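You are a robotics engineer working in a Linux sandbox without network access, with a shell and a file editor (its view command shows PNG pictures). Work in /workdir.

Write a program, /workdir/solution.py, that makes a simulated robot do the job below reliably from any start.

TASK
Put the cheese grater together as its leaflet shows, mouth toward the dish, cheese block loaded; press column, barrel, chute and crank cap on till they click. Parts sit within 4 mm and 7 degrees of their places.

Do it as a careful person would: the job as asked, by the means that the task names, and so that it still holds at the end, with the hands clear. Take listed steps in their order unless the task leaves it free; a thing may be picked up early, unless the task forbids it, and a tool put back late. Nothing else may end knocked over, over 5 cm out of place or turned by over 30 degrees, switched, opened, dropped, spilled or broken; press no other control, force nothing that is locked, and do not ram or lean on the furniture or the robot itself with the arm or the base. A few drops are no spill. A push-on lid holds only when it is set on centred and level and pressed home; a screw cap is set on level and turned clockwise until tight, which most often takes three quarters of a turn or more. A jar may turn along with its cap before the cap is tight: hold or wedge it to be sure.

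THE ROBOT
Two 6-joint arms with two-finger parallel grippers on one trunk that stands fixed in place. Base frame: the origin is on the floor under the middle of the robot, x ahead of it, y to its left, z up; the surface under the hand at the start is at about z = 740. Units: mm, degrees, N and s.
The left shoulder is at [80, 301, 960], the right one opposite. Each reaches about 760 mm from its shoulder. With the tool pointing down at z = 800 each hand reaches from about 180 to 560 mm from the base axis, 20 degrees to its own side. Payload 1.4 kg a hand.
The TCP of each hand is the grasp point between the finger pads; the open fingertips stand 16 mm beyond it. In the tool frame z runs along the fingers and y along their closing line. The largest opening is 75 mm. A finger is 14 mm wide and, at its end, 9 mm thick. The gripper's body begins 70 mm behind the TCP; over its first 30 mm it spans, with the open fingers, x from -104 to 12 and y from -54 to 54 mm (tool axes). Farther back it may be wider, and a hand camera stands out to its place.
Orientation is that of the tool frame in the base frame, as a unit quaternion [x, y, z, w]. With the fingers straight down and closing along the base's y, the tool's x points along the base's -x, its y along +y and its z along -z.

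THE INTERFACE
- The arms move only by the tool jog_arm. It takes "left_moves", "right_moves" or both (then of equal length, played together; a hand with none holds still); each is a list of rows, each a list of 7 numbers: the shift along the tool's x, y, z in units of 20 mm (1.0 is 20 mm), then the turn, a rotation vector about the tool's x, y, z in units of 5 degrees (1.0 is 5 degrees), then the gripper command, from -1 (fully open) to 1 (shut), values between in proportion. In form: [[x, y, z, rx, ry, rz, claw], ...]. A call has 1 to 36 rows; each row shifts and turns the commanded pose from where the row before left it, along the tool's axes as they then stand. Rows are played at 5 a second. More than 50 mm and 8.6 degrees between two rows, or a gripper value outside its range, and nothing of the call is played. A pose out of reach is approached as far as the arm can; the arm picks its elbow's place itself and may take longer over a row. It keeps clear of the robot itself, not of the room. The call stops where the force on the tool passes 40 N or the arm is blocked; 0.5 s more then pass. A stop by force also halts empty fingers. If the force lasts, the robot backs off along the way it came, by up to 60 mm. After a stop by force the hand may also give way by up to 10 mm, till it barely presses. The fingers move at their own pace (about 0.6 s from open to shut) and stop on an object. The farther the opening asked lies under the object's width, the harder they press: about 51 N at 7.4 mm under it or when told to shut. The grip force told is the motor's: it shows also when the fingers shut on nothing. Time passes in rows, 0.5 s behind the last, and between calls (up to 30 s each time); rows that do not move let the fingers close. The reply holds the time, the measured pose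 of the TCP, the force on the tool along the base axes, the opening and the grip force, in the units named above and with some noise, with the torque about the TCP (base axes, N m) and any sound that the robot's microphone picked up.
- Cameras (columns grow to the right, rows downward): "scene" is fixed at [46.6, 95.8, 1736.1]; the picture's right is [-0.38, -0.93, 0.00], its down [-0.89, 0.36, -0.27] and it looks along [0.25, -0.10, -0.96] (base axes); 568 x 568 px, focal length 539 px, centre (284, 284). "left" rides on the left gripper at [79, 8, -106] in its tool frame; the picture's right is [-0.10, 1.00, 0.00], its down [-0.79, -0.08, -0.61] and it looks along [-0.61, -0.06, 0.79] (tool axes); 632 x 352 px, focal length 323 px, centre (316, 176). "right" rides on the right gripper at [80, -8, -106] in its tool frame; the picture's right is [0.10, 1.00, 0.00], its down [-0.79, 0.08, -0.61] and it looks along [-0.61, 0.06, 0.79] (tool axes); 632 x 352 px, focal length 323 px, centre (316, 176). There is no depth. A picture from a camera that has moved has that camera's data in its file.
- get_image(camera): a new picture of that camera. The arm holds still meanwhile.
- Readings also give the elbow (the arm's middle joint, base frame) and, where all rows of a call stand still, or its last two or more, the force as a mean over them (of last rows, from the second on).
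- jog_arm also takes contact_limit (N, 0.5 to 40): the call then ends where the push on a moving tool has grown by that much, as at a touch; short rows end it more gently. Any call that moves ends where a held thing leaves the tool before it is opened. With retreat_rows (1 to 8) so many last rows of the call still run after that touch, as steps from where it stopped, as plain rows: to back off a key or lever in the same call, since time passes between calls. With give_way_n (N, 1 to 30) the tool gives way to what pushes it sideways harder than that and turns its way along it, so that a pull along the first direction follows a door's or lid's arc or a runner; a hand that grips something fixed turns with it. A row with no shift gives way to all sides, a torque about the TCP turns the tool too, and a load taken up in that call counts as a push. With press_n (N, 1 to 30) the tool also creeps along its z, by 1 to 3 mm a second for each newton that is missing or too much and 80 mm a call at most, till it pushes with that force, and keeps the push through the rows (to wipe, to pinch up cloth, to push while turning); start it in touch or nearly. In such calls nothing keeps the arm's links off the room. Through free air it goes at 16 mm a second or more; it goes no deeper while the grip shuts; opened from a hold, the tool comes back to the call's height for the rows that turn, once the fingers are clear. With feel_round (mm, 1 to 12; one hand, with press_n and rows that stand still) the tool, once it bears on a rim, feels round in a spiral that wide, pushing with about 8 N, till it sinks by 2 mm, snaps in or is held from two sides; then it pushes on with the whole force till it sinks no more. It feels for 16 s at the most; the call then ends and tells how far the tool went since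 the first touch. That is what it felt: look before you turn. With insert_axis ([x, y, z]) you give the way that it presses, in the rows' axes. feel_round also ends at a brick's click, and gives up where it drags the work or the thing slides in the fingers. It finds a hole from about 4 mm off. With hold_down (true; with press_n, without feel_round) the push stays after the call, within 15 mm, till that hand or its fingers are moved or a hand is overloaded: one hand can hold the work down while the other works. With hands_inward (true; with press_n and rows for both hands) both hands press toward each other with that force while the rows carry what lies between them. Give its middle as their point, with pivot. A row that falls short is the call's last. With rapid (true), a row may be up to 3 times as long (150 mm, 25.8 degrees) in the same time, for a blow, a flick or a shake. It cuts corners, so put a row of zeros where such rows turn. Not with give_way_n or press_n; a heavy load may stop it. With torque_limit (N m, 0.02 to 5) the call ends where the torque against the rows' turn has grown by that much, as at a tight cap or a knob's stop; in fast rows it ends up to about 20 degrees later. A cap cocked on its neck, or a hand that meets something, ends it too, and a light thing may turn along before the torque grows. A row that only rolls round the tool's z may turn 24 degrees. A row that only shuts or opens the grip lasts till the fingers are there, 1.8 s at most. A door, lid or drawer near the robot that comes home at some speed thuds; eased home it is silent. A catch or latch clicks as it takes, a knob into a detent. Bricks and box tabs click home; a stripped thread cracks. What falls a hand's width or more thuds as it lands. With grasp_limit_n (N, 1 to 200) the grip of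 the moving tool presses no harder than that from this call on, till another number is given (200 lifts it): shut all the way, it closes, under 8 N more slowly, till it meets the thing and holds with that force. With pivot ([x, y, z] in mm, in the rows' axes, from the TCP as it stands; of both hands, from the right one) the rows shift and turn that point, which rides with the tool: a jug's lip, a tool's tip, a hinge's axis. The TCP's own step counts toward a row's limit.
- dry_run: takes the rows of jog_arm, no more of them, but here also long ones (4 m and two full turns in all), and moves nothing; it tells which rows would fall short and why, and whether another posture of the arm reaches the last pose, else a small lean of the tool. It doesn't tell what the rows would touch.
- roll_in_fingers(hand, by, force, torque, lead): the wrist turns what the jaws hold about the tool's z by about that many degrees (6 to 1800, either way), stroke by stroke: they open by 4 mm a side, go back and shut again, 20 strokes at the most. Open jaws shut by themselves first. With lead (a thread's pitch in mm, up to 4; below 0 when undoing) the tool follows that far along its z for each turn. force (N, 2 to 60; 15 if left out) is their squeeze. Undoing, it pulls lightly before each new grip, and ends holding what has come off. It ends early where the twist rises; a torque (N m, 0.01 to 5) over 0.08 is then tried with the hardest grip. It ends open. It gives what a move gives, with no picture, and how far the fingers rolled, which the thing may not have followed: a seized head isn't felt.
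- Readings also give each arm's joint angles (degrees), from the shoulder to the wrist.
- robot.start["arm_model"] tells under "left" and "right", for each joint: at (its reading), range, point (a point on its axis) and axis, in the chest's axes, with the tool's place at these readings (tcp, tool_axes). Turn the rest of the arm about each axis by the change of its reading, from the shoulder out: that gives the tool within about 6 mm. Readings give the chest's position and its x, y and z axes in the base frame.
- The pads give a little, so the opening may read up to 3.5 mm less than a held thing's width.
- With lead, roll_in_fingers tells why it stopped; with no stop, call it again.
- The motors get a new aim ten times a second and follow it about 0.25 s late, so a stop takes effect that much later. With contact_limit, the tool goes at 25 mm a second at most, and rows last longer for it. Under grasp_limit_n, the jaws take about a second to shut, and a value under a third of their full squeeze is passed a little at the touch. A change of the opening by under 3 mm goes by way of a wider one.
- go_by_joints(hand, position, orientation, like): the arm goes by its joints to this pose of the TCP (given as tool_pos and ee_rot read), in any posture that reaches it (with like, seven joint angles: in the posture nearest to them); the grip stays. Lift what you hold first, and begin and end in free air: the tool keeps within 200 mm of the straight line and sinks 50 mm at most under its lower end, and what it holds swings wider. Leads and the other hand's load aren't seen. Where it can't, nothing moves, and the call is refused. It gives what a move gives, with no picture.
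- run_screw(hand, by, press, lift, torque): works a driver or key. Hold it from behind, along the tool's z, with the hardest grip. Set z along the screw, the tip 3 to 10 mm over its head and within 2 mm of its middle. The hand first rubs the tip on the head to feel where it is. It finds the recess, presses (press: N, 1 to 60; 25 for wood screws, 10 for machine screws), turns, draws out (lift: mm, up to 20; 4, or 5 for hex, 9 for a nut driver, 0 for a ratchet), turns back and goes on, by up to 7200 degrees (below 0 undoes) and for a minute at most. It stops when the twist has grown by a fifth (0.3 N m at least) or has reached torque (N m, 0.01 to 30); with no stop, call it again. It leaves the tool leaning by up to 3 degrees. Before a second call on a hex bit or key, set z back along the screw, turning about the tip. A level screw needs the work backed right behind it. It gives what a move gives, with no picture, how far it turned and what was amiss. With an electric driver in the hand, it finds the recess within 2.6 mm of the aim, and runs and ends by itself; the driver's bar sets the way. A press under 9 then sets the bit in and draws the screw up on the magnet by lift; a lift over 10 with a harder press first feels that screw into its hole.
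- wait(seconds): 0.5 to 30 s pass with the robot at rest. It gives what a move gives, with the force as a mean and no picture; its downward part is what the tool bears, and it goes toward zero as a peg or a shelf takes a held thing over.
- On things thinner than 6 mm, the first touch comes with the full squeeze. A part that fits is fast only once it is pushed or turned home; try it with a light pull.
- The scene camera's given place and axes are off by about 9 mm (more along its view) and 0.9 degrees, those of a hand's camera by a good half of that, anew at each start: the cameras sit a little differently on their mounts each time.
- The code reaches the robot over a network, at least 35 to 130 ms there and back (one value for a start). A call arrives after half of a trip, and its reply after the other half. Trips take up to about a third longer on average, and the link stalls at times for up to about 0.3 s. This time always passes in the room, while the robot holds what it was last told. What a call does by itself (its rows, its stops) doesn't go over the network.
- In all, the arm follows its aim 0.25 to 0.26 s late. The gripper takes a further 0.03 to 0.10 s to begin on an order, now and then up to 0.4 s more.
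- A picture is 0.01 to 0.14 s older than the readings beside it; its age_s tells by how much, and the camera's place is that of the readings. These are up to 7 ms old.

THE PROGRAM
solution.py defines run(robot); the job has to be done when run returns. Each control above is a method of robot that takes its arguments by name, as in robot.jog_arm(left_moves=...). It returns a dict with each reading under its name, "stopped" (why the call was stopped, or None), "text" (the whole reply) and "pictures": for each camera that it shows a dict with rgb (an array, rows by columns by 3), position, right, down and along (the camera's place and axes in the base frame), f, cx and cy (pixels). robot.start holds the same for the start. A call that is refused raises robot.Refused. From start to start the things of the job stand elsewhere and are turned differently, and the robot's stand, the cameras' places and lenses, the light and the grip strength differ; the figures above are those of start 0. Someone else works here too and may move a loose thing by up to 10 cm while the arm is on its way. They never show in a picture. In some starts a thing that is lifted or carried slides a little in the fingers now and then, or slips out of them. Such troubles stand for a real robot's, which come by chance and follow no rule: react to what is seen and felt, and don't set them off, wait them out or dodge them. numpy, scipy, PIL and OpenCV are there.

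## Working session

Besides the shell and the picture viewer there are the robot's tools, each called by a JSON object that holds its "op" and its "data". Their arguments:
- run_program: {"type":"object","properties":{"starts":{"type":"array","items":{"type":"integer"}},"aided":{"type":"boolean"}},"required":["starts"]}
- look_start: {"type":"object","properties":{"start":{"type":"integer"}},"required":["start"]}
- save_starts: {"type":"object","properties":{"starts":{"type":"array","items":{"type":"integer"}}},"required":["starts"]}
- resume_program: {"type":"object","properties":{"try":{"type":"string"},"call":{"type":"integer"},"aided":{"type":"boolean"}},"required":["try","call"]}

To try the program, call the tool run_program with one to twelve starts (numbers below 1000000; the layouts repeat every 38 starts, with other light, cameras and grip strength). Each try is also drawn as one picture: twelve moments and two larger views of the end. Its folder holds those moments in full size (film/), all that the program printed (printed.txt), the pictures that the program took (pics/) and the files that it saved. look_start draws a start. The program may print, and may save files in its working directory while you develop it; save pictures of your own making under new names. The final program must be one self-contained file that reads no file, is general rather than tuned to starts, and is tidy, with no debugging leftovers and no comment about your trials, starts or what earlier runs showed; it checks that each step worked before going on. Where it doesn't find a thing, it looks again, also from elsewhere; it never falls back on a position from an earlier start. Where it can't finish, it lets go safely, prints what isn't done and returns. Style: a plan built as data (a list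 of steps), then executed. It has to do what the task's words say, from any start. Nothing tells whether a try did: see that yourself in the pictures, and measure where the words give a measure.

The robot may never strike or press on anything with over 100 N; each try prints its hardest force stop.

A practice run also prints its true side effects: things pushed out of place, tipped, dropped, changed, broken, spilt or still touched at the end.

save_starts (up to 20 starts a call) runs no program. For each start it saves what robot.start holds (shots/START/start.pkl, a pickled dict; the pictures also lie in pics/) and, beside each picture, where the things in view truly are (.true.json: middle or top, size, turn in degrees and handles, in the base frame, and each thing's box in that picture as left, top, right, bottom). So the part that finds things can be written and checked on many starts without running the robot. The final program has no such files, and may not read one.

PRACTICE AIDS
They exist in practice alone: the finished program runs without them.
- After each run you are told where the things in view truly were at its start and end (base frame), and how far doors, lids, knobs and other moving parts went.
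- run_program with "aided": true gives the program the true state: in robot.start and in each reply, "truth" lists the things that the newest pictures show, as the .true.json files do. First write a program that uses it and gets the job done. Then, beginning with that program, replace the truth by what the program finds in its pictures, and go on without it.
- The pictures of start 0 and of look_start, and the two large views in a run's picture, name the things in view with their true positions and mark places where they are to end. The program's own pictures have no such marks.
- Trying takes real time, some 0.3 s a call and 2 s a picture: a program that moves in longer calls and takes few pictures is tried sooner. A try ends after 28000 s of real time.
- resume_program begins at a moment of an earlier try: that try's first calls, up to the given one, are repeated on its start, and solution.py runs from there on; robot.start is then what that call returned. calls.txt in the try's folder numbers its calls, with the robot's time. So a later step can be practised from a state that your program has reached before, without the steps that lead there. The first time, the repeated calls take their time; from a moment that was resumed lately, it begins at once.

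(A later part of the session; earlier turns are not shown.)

```bash
cd /workdir; cat src/m_fitting.py src/z_main.py
```

```text
# ---------------------------------------------------------------- putting the parts together

class Joining:
    """A held part on its way to its seat."""

    def __init__(self, seat, at, hand, base, clicks):
        self.seat, self.at, self.hand, self.part, self.base, self.clicks = seat, at, hand, hand.held, base, clicks
        self.aside, self.twist, self.backing = np.zeros(3), 0.0, None

    def track(self):
        there, tip = self.base.world() @ self.at, np.array(self.seat.tip, float)
        end = pose(self.aside) @ there @ pose(tip) @ spin(Z, self.twist) @ pose(-tip) @ inv(self.part.local)
        return Track(self.hand, end, self.seat.way * there[:3, 2], apply(self.part.local, tip), self.backing)


class Fitter(Handler):
    def __init__(self, robot):
        super().__init__(robot)
        self.seated, self.snapped, self.pops_before = set(), [], {}

    def listen(self, reply):
        pops = self.pops
        super().listen(reply)
        for part in self.snapped * (self.pops > pops):
            if isinstance(part.bearer, Part):
                self.belief.forget(part.slot, spread(1, 1, 1.5, 2.5, 2.5, 1), 1.0)

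    def costs_at(self, seat):
        """A seat's costs for the grasps of both hands. An arm should not cross the grater to get at its mouth,
        and for a push on the drum the other hand must be able to hold against it."""
        def handicap(hand):
            if seat.part == "drum":
                return 9 * (apply(inv(self.parts["barrel"].world()), shoulder(hand.side))[0] > 0)
            return 99 * (seat.base == "drum" and self.backing_scores(self.other(hand), self.space()).max() < 0)

        return np.hstack([seat.costs(self.grasps[seat.part].poses) + handicap(hand) for hand in self.hands])

    def fetch(self, seat):
        """Gets the part into a hand, held so that it can go on its seat."""
        part, base = self.parts[seat.part], self.parts[seat.base]
        for _ in range(6):
            if not self.parts_found():
                self.find_parts()
            if seat.part == "drum":
                self.read_square()
            goals = base.world() @ seat.variants() @ shift(z=-seat.way * seat.left)
            away = -seat.way * goals[0, :3, 2] * (seat.depth - seat.left + 25)
            lift = away if part.bearer else LIFT
            wish = part, lift, goals, away, self.costs_at(seat)
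            move = self.choose(*wish)
            if move.score < 22 and self.make_room(wish, move.score):
                continue
            if move.score < -30:
                self.rake(part)
                continue
            self.pick(part, move, lift)
            if move.stop is None:
                return move
            self.set_down(move.hand, move.stop)
        raise Setback(f"the {part.name} could not be taken the right way")

    def hover(self, joining):
        """Holds the part before its seat, after a look at it from farther off, and looks at the two with both cameras."""
        hand, foot = joining.hand, self.parts["foot"]
        grater, planned = [part for part in self.scene.known() if part is foot or isinstance(part.bearer, Part)], foot.world()
        sightings, depth = sum(part.sightings for part in grater), joining.seat.depth
        farther = [short for short in (depth + 70, depth + 50) if self.has_room(hand, joining.track().at(short))]
        for short in farther[:1] + [depth + 25]:
            track = joining.track()
            self.go(hand, track.at(short))
            self.inspect(hand)
        self.look_across(hand, apply(track.at(depth + 10), track.point))
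        if max(apart(planned, foot.world())) > 10 or sum(part.sightings for part in grater) == sightings:
            foot.sightings = 0
            raise Setback("the grater is not where it was")
        if joining.seat.base == "drum":
            joining.backing = self.back_drum([self.other(hand)])
            joining.clicks = self.clicks
        else:
            self.park(self.other(hand))

    def check_joints(self, joining):
        if any(self.may_be_undone(part) for part in self.snapped if part is not joining.part):
            raise Setback("a joint of the grater has popped open")

    def engage(self, joining):
        """Lines the part up with its seat and takes it in as far as a light push does."""
        hand, seat = joining.hand, joining.seat
        for rise, reach in seat.searches:
            self.check_joints(joining)
            joining.aside = rise * Z
            self.creep(hand, joining.track().at(seat.depth + 9), 9)
            self.inspect(hand)
            track = joining.track()
            self.line_up(track, seat.depth + 2, 0.6, 3.6)
            LOG("press", self, joining, "lined")  # dev
            self.slide(track, seat.depth - seat.bite - 1.5, 4, 1.5)
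            LOG("press", self, joining, "touched")  # dev
            if self.feel_round(track, seat.depth - seat.bite, reach, 2.5 * (seat.period > 30)):
                joining.aside = joining.aside - joining.track().aside()
                self.slide(track, seat.left, 4, 3 if seat.left else 2)
                LOG("press", self, joining, "engaged")  # dev
                if track.left() < seat.left + seat.slack or self.clicks > joining.clicks:
                    return track
            LOG("press", self, joining, "missed")  # dev
            self.relax(hand)
        raise Setback(f"the {seat.part} did not go in")

    def lower(self, joining, track):
        """Lets the part come to rest."""
        if not joining.seat.left:
            self.slide(track, -3, 4, 1.5)
        return track

    def all_clicked(self, part):
        return self.clicks - self.pops >= len({*self.snapped, part})

    def drive(self, joining, track):
        """Presses harder and harder till this part has clicked, and any that had come undone below it; then presses it firmly upright."""
        for _ in range(5):
            if not self.all_clicked(joining.part) or track.left() > 2.5:
                self.slide(track, -4, joining.seat.push, 1.2)
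        barrel = joining.base
        if barrel.name == "barrel" and (lean := lean_of(barrel.local)) > 1.2:
            barrel.local = pose(barrel.local[:3, 3]) @ spin(Z, yaw_of(barrel.local))
            self.belief.forget(barrel.slot, spread(0.5, 0.5, 1, lean / 2, lean / 2, 0.5), 1.0)
            track = joining.track()
        self.slide(track, -4, 18, 1.2)
        return track

    def stands_straight(self, seat):
        return lean_of(self.parts[seat.base].local) < 2

    def twist_on(self, joining, track):
        """Tries the crank at other turns till it takes the square, and then turns it to hang down."""
        clear = max(track.short() + 2, 10.5)
        for twist in (7, -7, 14, -14, 22, -22, 32, -32, 42, None):
            if track.left() < 4:
                break
            if twist is None:
                raise Setback("the crank did not take the square")
            self.relax(joining.hand)
            self.check_joints(joining)
            joining.twist = twist
            track = joining.track()
            self.line_up(track, clear, 0.8, 3)
            self.slide(track, 0, 4, 1.5)
            LOG("press", self, joining, f"twist {twist}")  # dev
        self.slide(track, -1.5, 4, 1.5)
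        self.relax(joining.hand)
        joining.base.roll(joining.twist)
        down = -joining.base.world()[2, :2]
        joining.twist = np.clip(np.degrees(np.arctan2(down[1], down[0])), -25, 25)
        upright = joining.track()
        if leeway(joining.hand.joints_at(np.array([upright.end, upright.end @ shift(z=-HOVER)]))).min() > 2:
            self.creep(joining.hand, upright.at(track.short()), 3, track.point)
            joining.base.roll(joining.twist)
        joining.twist = 0
        return joining.track()

    def pinch(self, joining, track):
        """Presses the cap on against the other hand; as long as nothing is heard, eases off and presses anew, a little harder."""
        track.backing = joining.backing or self.back_drum([self.other(joining.hand)])
        heard = self.clicks + self.pops
        for newtons in np.linspace(13, joining.seat.push, 3):
            if self.clicks + self.pops > heard or self.clicks > joining.clicks and self.all_clicked(joining.part):
                break
            self.squeeze(track, newtons)
            self.relax(*self.hands)
        return track

    def has_snapped(self, joining, track):
        """Whether the part has clicked on. After a pop the click may have been that other joint's; then a light pull tries the cap."""
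        if self.clicks == joining.clicks or self.all_clicked(joining.part):
            return self.all_clicked(joining.part)
        return not self.pulls_free(track) if track.backing else track.short() < 3.5

    def may_be_undone(self, part):
        """Whether a joint has popped since the part was last pressed, and pressing it could make that good."""
        uppermost = [snapped for snapped in self.snapped if snapped.name != "cap"][-1:]
        short_of_clicks = self.clicks - self.pops < len(self.snapped)
        return short_of_clicks and self.pops > self.pops_before[part] and (part.name == "cap" or part in uppermost)

    def fitted(self, seat):
        part = self.parts[seat.part]
        if part not in self.seated or not isinstance(part.bearer, Part):
            return False
        return part in self.snapped and not self.may_be_undone(part) if seat.push else part.misses < 2 or self.held_fast(part)

    def held_fast(self, part):
        return self.parts["cap" if part.name in ("drum", "crank") else part.name] in self.snapped

    def still_sits(self, seat):
        if seat.part in ("drum", "crank") and not self.held_fast(self.parts[seat.part]):
            self.confirm(seat)
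        return self.fitted(seat)

    def fit(self, seat):
        """Puts a part on its seat; one that is there already is first pressed again, or looked at again.

        After a setback it first makes sure of the parts that could have been knocked off."""
        part, base = self.parts[seat.part], self.parts[seat.base]
        if self.restlessness and not all(map(self.still_sits, SEATS[:SEATS.index(seat)])):
            return
        if part.bearer is base and (part.sightings < 2 or not seat.push):
            self.confirm(seat)
        if part.bearer is base and seat.push and (part in self.snapped or seat.offset(part.local)[0] < 6):
            return self.press_again(seat)
        if part.bearer is base and seat.part == "drum" and not self.fitted(seat):
            self.push_drum_home()
            return self.confirm(seat)
        if self.fitted(seat) or not self.parts_found():
            return
        if seat.part == "crank":
            self.read_square()
        move = self.fetch(seat)
        joining = Joining(seat, seat.variants()[move.goal], move.hand, base, self.clicks)
        self.hover(joining)
        self.complete(joining, self.engage(joining))

    def press_again(self, seat):
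        part = self.parts[seat.part]
        move = self.choose(part, 0 * Z, part.world()[None], 0 * Z, self.costs_at(seat)[0])
        if move.score == -np.inf:
            raise Setback(f"no grasp presses the {part.name} home")
        at = min(seat.variants(), key=lambda at: apart(at, part.local)[1])
        self.seize(part, move)
        joining = Joining(seat, at, move.hand, self.parts[seat.base], self.clicks)
        move.hand.haven = joining.track().at(seat.depth + 25)
        self.complete(joining, joining.track())

    def complete(self, joining, track):
        """Takes an engaged part home, leaves it there and looks how it sits."""
        seat, part = joining.seat, joining.part
        self.pops_before[part] = self.pops
        try:
            track = getattr(self, seat.finish)(joining, track)
        except Setback:
            if track.left() > 3.5 and self.clicks == joining.clicks and part not in self.snapped:
                raise
        LOG("press", self, joining, "finished")  # dev
        self.relax(*self.hands)
        LOG("press", self, joining, "relaxed")  # dev
        if seat.push and part not in self.snapped:
            if self.has_snapped(joining, track):
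                self.snapped.append(part)
            elif seat.part == "cap":
                raise Setback("the cap did not click")
        self.leave(joining, track.short() * (seat.part != "cheese"))
        self.confirm(seat)
        LOG("seated", self, part, joining.at)  # dev

    def leave(self, joining, short):
        """Lets go of a part on its seat and takes the hands away; the drum is first pushed the rest of the way."""
        seat = joining.seat
        joining.part.put(joining.base, joining.at @ shift(z=-seat.way * short), spread(1, 1, 2, 1.5, 1.5, 3))
        self.release(joining.hand)
        self.withdraw(joining.hand)
        self.withdraw(self.other(joining.hand))
        if seat.part == "drum" and "drum" in self.look(joining.hand):
            self.push_drum_home()
        self.loosen()

    def confirm(self, seat):
        """Looks, if need be from several sides, how the part sits. If it is not seen there it has fallen, unless it is the cheese,
        which the chute may hide, and that is not found elsewhere."""
        part = self.parts[seat.part]
        hand = min(self.hands, key=lambda hand: apart(hand.world(), part.world())[0])
        seen = part.name in self.look(hand)
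        for side in spokes(3):
            if seen and seat.holds(part.local):
                break
            self.belief.forget(part.slot, spread(1.5, 1.5, 2, 2, 2, 2) * (1 if seen or seat.push else 4), 1.0)
            self.park(self.other(hand))
            there = part.world()
            seen |= part.name in self.look_at(hand, apply(there, part.shape.middle), 210, side=0.6 * side + Z - seat.way * there[:3, 2])
        if not seen and (part not in self.snapped or self.may_be_undone(part)):
            felt = part.bearer, part.local
            part.lose(toppled=True)
            self.sweep(part.known, 10)
            if not part.known() and part.name == "cheese":
                part.put(*felt, spread(1, 1, 2, 1.5, 1.5, 3))
            elif part in self.snapped:
                self.snapped.remove(part)
        part.misses = 0
        self.seated.discard(part)
        if part.bearer and (seat.holds(part.local) or self.held_fast(part)):
            self.seated.add(part)

    def loosen(self):
        """Allows for what a push may have done to the parts that are together."""
        for part in self.scene.known():
            if part.name == "foot":
                self.belief.forget(part.slot, spread(0.7, 0.7, 0, 0, 0, 0.4), 1.0)
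            elif isinstance(part.bearer, Part):
                self.belief.forget(part.slot, spread(0.5, 0.5, 0.5, 0.5, 0.5, 0.5), 1.0)

    def flange(self):
        return pose(self.parts["drum"].world()[:3, 3], (self.parts["barrel"].world() @ spin(Y, 90))[:3, :3])

    def backing_scores(self, hand, space):
        return self.grasps["flange"].rate(hand, space, self.flange()[None], -20 * self.flange()[:3, 2])[0]

    def push_drum_home(self):
        self.withdraw(self.back_drum(self.hands).hand)

    def back_drum(self, hands):
        """Sets two fingertips against the drum's flange, pushes it home and keeps a light push on it."""
        drum, grasps, axis = self.parts["drum"], self.grasps["flange"], self.flange()[:3, 2]
        spaces = [self.space(hand=hand) for hand in hands]
        if self.other(hands[0]).held:
            spaces[0].balls = np.vstack([spaces[0].balls, carried(pose(-40 * axis), spaces[0].balls)])
        scores = np.array([self.backing_scores(hand, space) for hand, space in zip(hands, spaces)])
        LOG("backing", self, scores.max(1))  # dev
        if scores.max() == -np.inf:
            raise Setback("no hand gets behind the drum")
        side, k = np.unravel_index(scores.argmax(), scores.shape)
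        hand = hands[side]
        self.set_gap(hand, 47)
        self.go(hand, pose(-20 * axis) @ self.flange() @ grasps.poses[k])
        self.look(hand)
        track = Track(hand, self.flange() @ grasps.poses[k], axis, 16 * Z)
        self.line_up(track, 0, 0.9, 7)
        self.slide(track, drum.local[0, 3] + DRUM_HOME - 3.5, 3, 1.3)
        track.end = track.at(track.left())
        drum.local[0, 3] = -DRUM_HOME
        self.belief.forget(drum.slot, spread(0.5, 0.5, 2, 0.5, 0.5, 0), 1.0)
        return track
# ---------------------------------------------------------------- the job

@dataclass
class Seat:
    """Where a part goes on its base, and how.

    It fits `at` a pose, again after each `period` of turn, and within `play` of those. Its `tip` goes in by `depth` along
    `way` times its z, and has found the way in after `bite`. The hand takes it on till `left` remains, or `slack` more;
    `finish` names what is done then, with `push` newtons at most. Each of the `searches` for the way in is aimed higher by
    its first figure, and feels round as far as its second."""
    part: str
    base: str
    at: np.ndarray
    period: float
    depth: float
    finish: str
    push: float = 0
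    way: int = -1
    bite: float = 4.5
    left: float = 0
    slack: float = np.inf
    tip: tuple = (0, 0, 0)
    play: tuple = (0,)
    searches: tuple = ((0, 2.6), (0, 3.4), (0, 4.2))

    def variants(self):
        return self.at @ spin(Z, grid(np.arange(0, 360, self.period), self.play).sum(1))

    def offset(self, local):
        """How far a part's tip is from its place on the base, and how much the part leans."""
        off = inv(self.at) @ local
        return norm(apply(off, np.array(self.tip)) - self.tip), lean_of(off)

    def holds(self, local):
        return np.all(np.less(self.offset(local), (3.8, 6)))

    def costs(self, grasps):
        """For each variant and grasp: for being turned, for a seat out of the camera's sight, and for pushing askew."""
        ahead = apply(inv(grasps), self.tip + 15 * self.way * Z) - (80, 0, -106)
        blind = np.clip(np.degrees(np.arctan2(ahead[:, 0], ahead[:, 2])) + 14, 0, 20) * (self.way < 0)
        askew = lean_of(self.way * grasps)
        return 0.6 * np.abs(grid(np.arange(0, 360, self.period), self.play)[:, 1:]) + 0.5 * blind + 0.002 * self.push * askew


BENDING, DRUM_HOME = 0.15, 41.4
SQUEEZE = {"cheese": 15, "dish": 20}
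SEATS = [
    Seat("dish", "foot", shift(-35.5, 0, 13.1), 30, 7, "lower"),
    Seat("column", "foot", shift(45, 0, 17.6), 90, 19, "drive", push=28),
    Seat("barrel", "foot", shift(41, 0, 71.6), 360, 15, "drive", push=28),
    Seat("drum", "barrel", shift(-DRUM_HOME, 0, 48) @ spin(Y, 90), 90, 60, "lower", way=1, bite=9, left=9, slack=15,
         tip=(0, 0, 68), play=(0, 5, -5, 12, -12, 25, -25)),
    Seat("crank", "drum", shift(25.2, 0, 76.3), 360, 20, "twist_on", tip=(-25.2, 0, 0)),
    Seat("cap", "drum", shift(z=86), 30, 10, "pinch", push=21, slack=4.2,
         searches=((0.5, 2.4), (2.5, 2.4), (-1.5, 2.4), (4, 2.4), (1, 3.4))),
    Seat("chute", "barrel", shift(4, 0, 79.2), 180, 7, "drive", push=28),
    Seat("cheese", "chute", shift(z=-7.5), 180, 50.5, "lower", left=32, slack=10),
    Seat("pusher", "chute", shift(z=28.5), 180, 14.5, "lower"),
]


@dataclass(eq=False)
class Step:
    """One step of the plan: what it is for, what does it, and what tells that it is done.

    It may fail `tries` times; after that the job goes on without it if it only `helps`."""
    aim: str
    do: callable
    done: callable
    details: tuple = ()
    tries: int = 6
    helps: bool = False


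PLAN = [
    Step("find the parts", Fitter.find_parts, Fitter.parts_found, tries=4),
    Step("stand up the parts that have toppled", Fitter.stand_up, Fitter.all_upright, helps=True),
    Step("stand the foot where both hands can work", Fitter.move_foot, Fitter.foot_stands_well, helps=True),
    Step("move the parts over which the grater would grow", Fitter.give_grater_room, Fitter.grater_has_room, tries=3, helps=True),
    *[Step(f"put the {seat.part} in its place", Fitter.fit, Fitter.fitted, (seat,)) for seat in SEATS],
    Step("press the grater upright", Fitter.press_again, Fitter.stands_straight, (SEATS[6],), tries=2, helps=True),
    Step("take the hands away", Fitter.stand_clear, Fitter.hands_clear),
]


def attempt(action, *details):
    """Tells whether an action ran to its end, and prints why if it did not."""
    try:
        action(*details)
        return True
    except Exception as setback:
        print(f"setback: {setback}")
        LOG("SETBACK", None, traceback.format_exc(limit=-6))  # dev
        return False


def run(robot):
    execute(Fitter(robot))


def execute(fitter):
    """Always does the first step that is not done, so that what comes undone is done again."""
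    tried = dict.fromkeys(PLAN, 0.0)

    def due(step):
        return not (step.helps and tried[step] >= step.tries or step.done(fitter, *step.details))

    while (step := next(filter(due, PLAN), None)) and tried[step] < step.tries:
        fitter.restlessness = min(4 * int(tried[step]), 10)
        CHECKPOINT(fitter, step.aim)  # dev
        if attempt(step.do, fitter, *step.details):
            tried[step] += 0.5 if due(step) else 0.15
        else:
            tried[step] += 1
            any(attempt(fitter.recover) for _ in range(4))
    if step:
        attempt(fitter.stand_clear)
        left = [later for later in PLAN if later.details and not later.helps and not later.done(fitter, *later.details)]
        print("not done:", "; ".join(later.aim for later in left or [step]))
    else:
        print("the grater is put together")
```

```bash
cd /workdir; cat src/k_planner.py src/j_cell.py
```

```text
# ---------------------------------------------------------------- choosing hands, grasps and stops

LIFT = 45 * Z
YAWS = spin(Z, np.arange(0, 360, 20))


@dataclass
class Move:
    """One carry: which hand takes the part by which of its grasps, and to which goal or first to which stop on the table.

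    `tools` are the poses in which a hand will take or leave the part on its whole way."""
    hand: Hand
    grasps: Grasps
    index: int
    score: float
    goal: int = None
    stop: np.ndarray = None
    origin: np.ndarray = None
    tools: np.ndarray = None

    def __post_init__(self):
        self.grasp, self.width, self.gap = (values[self.index] for values in (self.grasps.poses, self.grasps.widths, self.grasps.gaps))


def dragging(start, ends, shares):
    """The poses at these shares of a straight drag over the table, to each of these ends."""
    ends, shares = inv(start) @ ends, np.array(shares)
    return start @ pose(ends[..., None, :3, 3] * shares[:, None]) @ spin(Z, yaw_of(ends)[..., None] * shares)


def assembled(stand):
    """The poses of the parts of the finished grater, in their order."""
    built = {"foot": stand}
    for seat in SEATS:
        built[seat.part] = built[seat.base] @ seat.at
    return built


class Planner(Cell):
    STOP_COST = 7.0

    def __init__(self, robot):
        super().__init__(robot)
        self.grasps = {name: Grasps(name, self.scene.shapes[name]) for name in GRIPS}
        self.restlessness, self.waiting = 0.0, []

    def spots(self, part, radius, shunned=None):
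        """Spots on the table that are well apart from each other, and by this radius from the other things and some balls."""
        (near, right), (far, left) = self.span
        spots = grid(np.arange(near + max(radius - 25, 0), far + 1, 12), np.arange(right, left + 1, 12), [TABLE + 8])
        space = self.space([part])
        space.balls = shunned
        balls = np.c_[spots, np.full(len(spots), radius)][:, None] + np.outer((0, 2 * part.shape.middle[2] - 20), (0, 0, 1, 0))
        room = space.clearance(balls, 30, table=False)
        room -= 0.01 * norm(spots[:, :2] - (400, 60), axis=1)
        while room.max() > 3:
            spot = spots[room.argmax()]
            room[norm(spots - spot, axis=1) < 42] = 0
            yield standing(*spot[:2], 0)

    def stops(self, part, shunned=None):
        """For each free spot, the poses in which the part may be left there: upright, as it last lay, or a drum on its side."""
        rests, radius = [YAWS[:5] if part.period == 1 else YAWS], norm(part.shape.corners[:, :2], axis=1).max()
        if part.name == "drum" or part.lay_at[2, 2] < 0.99:
            lying = spin(Y, 92.2) @ spin(Z, (0, 90, 180, 270)) if part.name == "drum" else part.lay_at
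            rests += [*part.shape.resting(YAWS[:, None] @ lying)]
            radius = max(radius, 0.82 * part.shape.radius)
        return (spot @ np.vstack(rests) for spot in self.spots(part, radius, shunned))

    def choose(self, part, lift, goals, away, costs, without=()):
        """The first carry on the best way of the part to one of these poses, if need be by way of the table."""
        grasps, space = self.grasps[part.name], self.space([part, *without])

        def rate(places, away):
            return np.hstack([grasps.rate(hand, space, places, away) for hand in self.hands])

        def weaker(a, b):
            return 0.8 * np.minimum(a, b) + 0.1 * (a + b)

        taking, ending = rate(part.world()[None], lift)[0], rate(goals, away) - costs
        enough = weaker(taking.max(), ending.max()) - self.STOP_COST - 2
        scores = weaker(taking, ending.max(0))
        stops, stopping = [HERE], np.full((1, len(scores)), -np.inf)
        onward, worth = stopping, ending.max(0)
        for tried, places in enumerate(self.stops(part)):
            if scores.max() >= enough - 0.7 * tried:
                break
            stops, stopping, worth = [*stops, *places], np.vstack([stopping, rate(places, LIFT)]), ending.max(0)
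            for _ in range(3):
                onward = weaker(stopping, weaker(stopping, worth).max(1, keepdims=True)) - self.STOP_COST
                worth = np.maximum(worth, onward.max(0))
            scores = weaker(taking, worth)
        first = (scores + self.restlessness * self.rng.random(len(scores))).argmax()
        LOG("choose", self, part, taking, ending, stops, scores)  # dev
        side, index = divmod(first, len(grasps.poses))
        move, way = Move(self.hands[side], grasps, index, scores[first]), [(part.world(), first)]
        while len(way) < 7 and ending[:, grasp := way[-1][1]].max() < onward[:, grasp].max():
            stop = onward[:, grasp].argmax()
            way += [(stops[stop], grasp), (stops[stop], weaker(stopping[stop], worth).argmax())]
        move.goal, move.stop = ending[:, way[-1][1]].argmax(), way[1][0] if way[1:] else None
        move.tools = np.array([place @ grasps.poses[grasp % len(grasps.poses)] for place, grasp in (*way, (goals[move.goal], way[-1][1]))])
        return move

    def grater(self, stand, before):
        """The room with the grater on this stand, as far as it is built when the turn of some part comes."""
        built = assembled(stand)
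        placed = [(self.parts[name].shape, built[name]) for name in list(built)[:list(built).index(before)]]
        return Space(self.room, placed + [(part.shape, part.world()) for part in self.scene.known() if part.name == "hopper"])

    def reach(self, part, places, space):
        return np.max([self.grasps[part.name].rate(hand, space, places, LIFT) for hand in self.hands], (0, 2))

    def reach_later(self, part, places, stand):
        """How well a part could be picked up from these places when its turn comes."""
        return self.reach(part, places, self.grater(stand, part.name))

    def choose_drag(self, part):
        """A hand, its pose with the fingertips on top of a part, and the shift that takes the part farthest into the open."""
        there, grasps, space, drags = part.world(), self.grasps["top"], self.space([part]), 40 * spokes(16)
        ways, middle = pose(drags[:, None] * np.linspace(0, 1, 5)[:, None]) @ there, apply(there, part.shape.middle)
        room = space.clearance(carried(ways, part.shape.balls), table=False)
        gain = np.maximum(self.reach(part, np.array([there, *ways[:, -1]]), space), -10) + np.r_[room[0, 0], room[:, -1]]
        free = (room.min(1) > min(room[0, 0], 2) - 1.5) & (middle[0] + drags[:, 0] > min(self.span[0][0], middle[0]))
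        inside = middle + grid(*[np.arange(-36, 37, 2)] * 3)
        inside = inside[part.shape.distance(apply(inv(there), inside)) < 0.5]
        behind = middle - 0.2 * part.shape.radius * unit(drags)
        tops = pose(inside[(inside[:, 2] - 0.4 * cdist(behind[:, :2], inside[:, :2])).argmax(1)])
        scores = np.array([np.minimum(*(grasps.rate(hand, space, at, LIFT) for at in (tops, pose(drags) @ tops))) for hand in self.hands])
        scores += np.where(free & (gain[1:] > gain[0] + 4), gain[1:] - gain[0], -np.inf)[:, None] - 0.1 * lean_of(grasps.poses @ DOWN)
        if part.bearer or scores.max() < 0:
            raise Setback(f"no way was found to take the {part.name}")
        side, k, index = np.unravel_index(scores.argmax(), scores.shape)
        LOG("DRAG", self, part.name, middle, drags[k], gain[0], gain[k + 1], scores.max(), lean_of(grasps.poses[index] @ DOWN))  # dev
        return self.hands[side], tops[k] @ grasps.poses[index], drags[k]

    def hemmed_in(self):
        """The loose parts over which the grater would grow."""
        stand = self.parts["foot"].world()
        return [part for part in self.loose() if part.name != "dish"
                and self.reach_later(part, part.world()[None], stand)[0] < min(self.reach_later(part, part.world()[None], shift(y=999))[0] - 4, 24)]

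    def ease(self, stand):
        """How well one hand could work at the crank and the other at the mouth, with the foot standing so."""
        built = assembled(stand)
        built["flange"], built["drum"], axis = built["drum"], built["drum"] @ shift(z=-9), built["drum"][:3, 2]

        def rate(name, hand, away):
            grasps, space = self.grasps[name], self.grater(stand, "crank" if name == "flange" else name)
            return grasps.rate(hand, space, built[name][None], away * axis)[0, grasps.standing | (away < 0)].max()

        best = -np.inf
        for hand in self.hands:
            if (crank := rate("crank", hand, 45)) > 0:
                other = self.other(hand)
                best = max(best, min(crank, rate("cap", hand, 35), rate("flange", other, -20) + 4, rate("drum", other, -80)))
        return best

    def choose_stand(self):
        """The shortest drag of the foot to where the work is easy, and the loose parts that are in its way."""
        foot, grasps, loose = self.parts["foot"], self.grasps["foot"], self.loose()
        start = foot.world()
        yaws = [yaw_of(start), *grid((90, -90), (0, 12, -12, 24, -24)).sum(1)]
        x, y, yaw = grid(np.arange(260, 540, 20), np.arange(-60, 200, 20), yaws).T
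        ways = dragging(start, standing(x, y, yaw), np.linspace(0, 1, 9))
        corners = apply(ways, foot.shape.corners[foot.shape.corners[:, 2] < 1])
        front = min(self.span[0][0] - 15, corners[0, 0, :, 0].min())
        clear = (self.room.distance(corners) > 25) & (corners[..., 0] > front) & (corners[..., 1] > self.room.mill + 185)
        into = inv(ways)
        hit = np.array([foot.shape.distance(apply(into, np.r_[apply(part.world(), part.shape.middle)[:2], TABLE + 5])).min(1)
                        < norm(part.shape.corners[:, :2], axis=1).max() + 10 for part in loose]).T
        costs = np.add(*apart(start, ways[:, -1])) + 70 * hit.sum(1)
        for k in sorted(np.flatnonzero(clear[:, -1].all(1)), key=costs.__getitem__):
            if self.ease(ways[k, -1]) > 32:
                blockers = list(compress(loose, hit[k]))
                space = self.space([foot, *blockers, self.parts["dish"]] if self.parts["dish"].bearer else [foot, *blockers])
                scores = np.array([grasps.rate(hand, space, ways[k], 0 * Z).min(0) for hand in self.hands])
                if scores.max() > 15:
                    side, index = np.unravel_index(scores.argmax(), scores.shape)
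                    return Move(self.hands[side], grasps, index, scores.max()), ways[k], blockers
        raise Setback("no better place was found for the foot")
# ---------------------------------------------------------------- looking and travelling

SURVEY = (("right", 350, -200), ("right", 520, -130), ("right", 560, 50), ("right", 330, 40),
          ("left", 330, 330), ("left", 520, 330), ("left", 600, 200), ("left", 430, 150), ("left", 290, 170))
FRINGE = (("left", 260, 370), ("left", 250, 110), ("right", 250, -30), ("right", 260, -200))
REST = np.array([0.0, -25, 102, 78, 90, 0])


class Cell(Driver):
    """The robot, with what it knows of its surroundings."""

    def __init__(self, robot):
        self.scene, self.room, self.rng = Scene(), Room(), np.random.default_rng(0)
        self.parts, self.belief, self.span = self.scene.parts, self.scene.belief, None
        super().__init__(robot, self.belief)

    def space(self, without=(), hand=None):
        """What is to be kept clear of: the room, the parts that are not in a hand, and the arm beside this one."""
        placed = [(part.shape, part.world()) for part in self.scene.known() if part not in without and part.bearer not in self.hands]
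        if self.span is None:
            placed.append((CLUTTER, HERE))
        return Space(self.room, placed, self.other(hand).balls() if hand else None, [part.shape for part in self.loose()])

    def route(self, hand, goal, margin=18, swing=0):
        """A way for the arm, and for a ball of radius `swing` round the fingertips."""
        space, extra = self.space(hand=hand), hand.load_balls()

        def clearance(q):
            frames = hand.frames_at(q)
            return np.c_[space.clearance(arm_balls(frames, extra)), space.clearance(carried(frames[-1], [(0, 0, 8, swing)]), table=False)]

        return find_route(clearance, hand.q, goal, self.rng, margin)

    def travel(self, hand, goal):
        """Goes through free air to these joint angles, if it can with room for what it holds to swing round in the fingers."""
        if leeway(goal) < -8:
            raise Setback(f"the {hand.name} hand does not reach there")
        swings = [(18, norm(apply(hand.held.local, hand.held.shape.corners) - 8 * Z, axis=1).max() - 10)] if hand.held else []
        for margin, swing in swings + [(18, 0), (11, 0), (5, 0)]:
            if route := self.route(hand, goal, margin, swing):
                return self.follow(hand, route)
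        raise Setback(f"no way was found for the {hand.name} arm")

    def has_room(self, hand, target):
        joints = hand.joints_at(target)
        return leeway(joints) > 3 and self.space(hand=hand).clearance(arm_balls(hand.frames_at(joints), hand.load_balls())) > 10

    def go(self, hand, target):
        self.travel(hand, joints_for(hand.side, hand.reading_at(target)))

    def park(self, hand):
        if np.abs(hand.q - REST).max() > 5:
            self.travel(hand, REST)

    def look(self, hand, seek=()):
        view = self.picture(hand)
        view.block_fingers(inv(hand.camera.local), hand.gap)
        view.screens = [(Screen(carried(inv(hand.camera.world()), self.other(hand).balls())), HERE)]
        matches = self.scene.study(view, hand.camera, seek)
        self.room.study(view, hand.camera.world(), [(part.shape, inv(hand.camera.world()) @ part.world()) for part in self.scene.known()])
        self.view = view
        if "hopper" in matches:
            self.room.mill = self.parts["hopper"].world()[1, 3] - 85
        LOG("look", self, hand, view, matches)  # dev
        return matches

    def find_fingers(self, hand):
        """Finds how the camera sits on the hand."""
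        for gap in (0, 30, OPEN):
            self.set_gap(hand, gap)
            match = best_match(self.picture(hand), finger_shape(hand.gap), *self.belief.doubt(hand.camera, hand), [])
            LOG("fingers", self, hand, match)  # dev
            if match and match.support > 0.45:
                self.belief.learn(hand.camera, hand, match.seen_at, *match.evidence())

    def viewpoint(self, hand, point, distance, whim, side):
        """The joint angles from which the camera best sees a point from this side, in the upper half of its picture."""
        heading = np.degrees(np.arctan2(*(point - shoulder(hand.side))[1::-1]))
        yaw, tilt, lean = grid(np.arange(-90, 91, 15), np.arange(-20, 61, 10), (-25, 0, 25)).T
        eye = apply(hand.camera.local, distance * unit((0, -0.22, 1)))
        tools = pose(point) @ spin(Z, heading) @ spin(X, lean) @ spin(Y, -tilt) @ spin(Z, yaw) @ DOWN @ pose(-eye)
        joints = hand.joints_at(tools)
        space, askew = self.space(hand=hand), np.abs(tilt + 5) + np.abs(lean)
        if side is not None:
            lines = unit((tools @ hand.camera.local)[:, :3, 3] - point)
            sight = np.r_[point, 0] + np.c_[lines, 0 * yaw][:, None] * np.linspace(60, distance, 8)[:, None]
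            askew = 0.2 * askew + 90 * norm(lines - unit(side), axis=1) - 3 * np.minimum(space.clearance(sight), 10)
        costs = askew + 0.3 * np.abs(yaw) + whim * self.rng.normal(size=len(yaw))
        usable = np.flatnonzero(leeway(joints) > 6)
        if len(usable):
            balls = arm_balls(hand.frames_at(joints[usable]), hand.load_balls())
            usable = usable[space.clearance(balls) > 15]
        return joints[usable[costs[usable].argmin()]] if len(usable) else None

    def look_at(self, hand, point, distance, whim=0, seek=(), side=None):
        for farther in (0, 40, 80, 140):
            joints = self.viewpoint(hand, np.array(point, float), distance + farther, whim, side)
            if joints is not None and (route := self.route(hand, joints)):
                self.follow(hand, route)
                return self.look(hand, seek)
        return {}

    def look_across(self, hand, point):
        """Looks at a point near one hand with the other hand's camera, across the first one's line of sight."""
        other = self.other(hand)
        across = unit(np.cross(point - hand.camera.world()[:3, 3], Z))
        across *= np.sign(across @ (shoulder(other.side) - shoulder(hand.side) - 200 * X))
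        self.set_gap(other, OPEN)
        return self.look_at(other, point, 220, side=across + 0.5 * Z)

    def sweep(self, done, whim, seek=()):
        """Looks over the table, hand by hand, till `done` says that it is enough."""
        for name, x, y in SURVEY + FRINGE * (whim > 0):
            if done():
                return
            hand = self.hands[name == "right"]
            self.park(self.other(hand))
            self.look_at(hand, np.r_[(x, y) + whim * self.rng.normal(size=2), TABLE], 370 - whim, whim, seek)

    def find_borders(self):
        """Looks again for the mill, the leaflet and the wall, if they have not been seen."""
        borders = ((1, 350, -250, lambda: self.parts["hopper"].sightings > 1), (1, 660, 20, lambda: self.room.seen(PALE)),
                   (0, 660, 180, lambda: self.room.seen(PALE)), (0, 450, 420, lambda: self.room.seen(BLUE)))
        for index, x, y, seen in borders * 3:
            if not seen():
                self.park(self.hands[1 - index])
                self.look_at(self.hands[index], np.r_[(x, y) + 20 * self.rng.normal(size=2), TABLE], 380, 15)

    def loose(self):
        return [part for part in self.scene.known() if part.bearer is None and part.name not in ("foot", "hopper")]

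    def missing(self):
        return [part for part in self.parts.values()
                if part.name != "hopper" and (part.local is None or part.bearer is None and part.sightings < 2)]

    def parts_found(self):
        return self.span is not None and not self.missing()

    def find_parts(self):
        """Looks till every part has been seen twice: first where it last was, then all over the table."""
        if self.span is None:
            for hand in self.hands:
                self.find_fingers(hand)
            self.sweep(lambda: False, 0)
            self.find_borders()
        for whim in (0, 20, 40):
            for part in self.missing() * 3:
                place = part.world()[:2, 3] if part.known() else part.last_place
                if part in self.missing() and place is not None:
                    hand = self.hands[int(place[1] < 60)]
                    self.park(self.other(hand))
                    self.look_at(hand, np.r_[place, TABLE], 320, 25)
            self.sweep(lambda: not self.missing(), whim + 10)
            for part in self.missing():
                if part.local is None and (whim or part.last_place is not None):
                    part.lose(toppled=True)
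        if self.missing():
            raise Setback("not found: " + ", ".join(part.name for part in self.missing()))
        if self.span is None:
            places = [part.world()[:2, 3] for part in self.loose()]
            self.span = np.min(places, 0), np.max(places, 0)


CLUTTER = Shape()
CLUTTER.prism([(300, 500, 0), (300, 500, 105)], standing(500, 0, 0))
CLUTTER.done()
```

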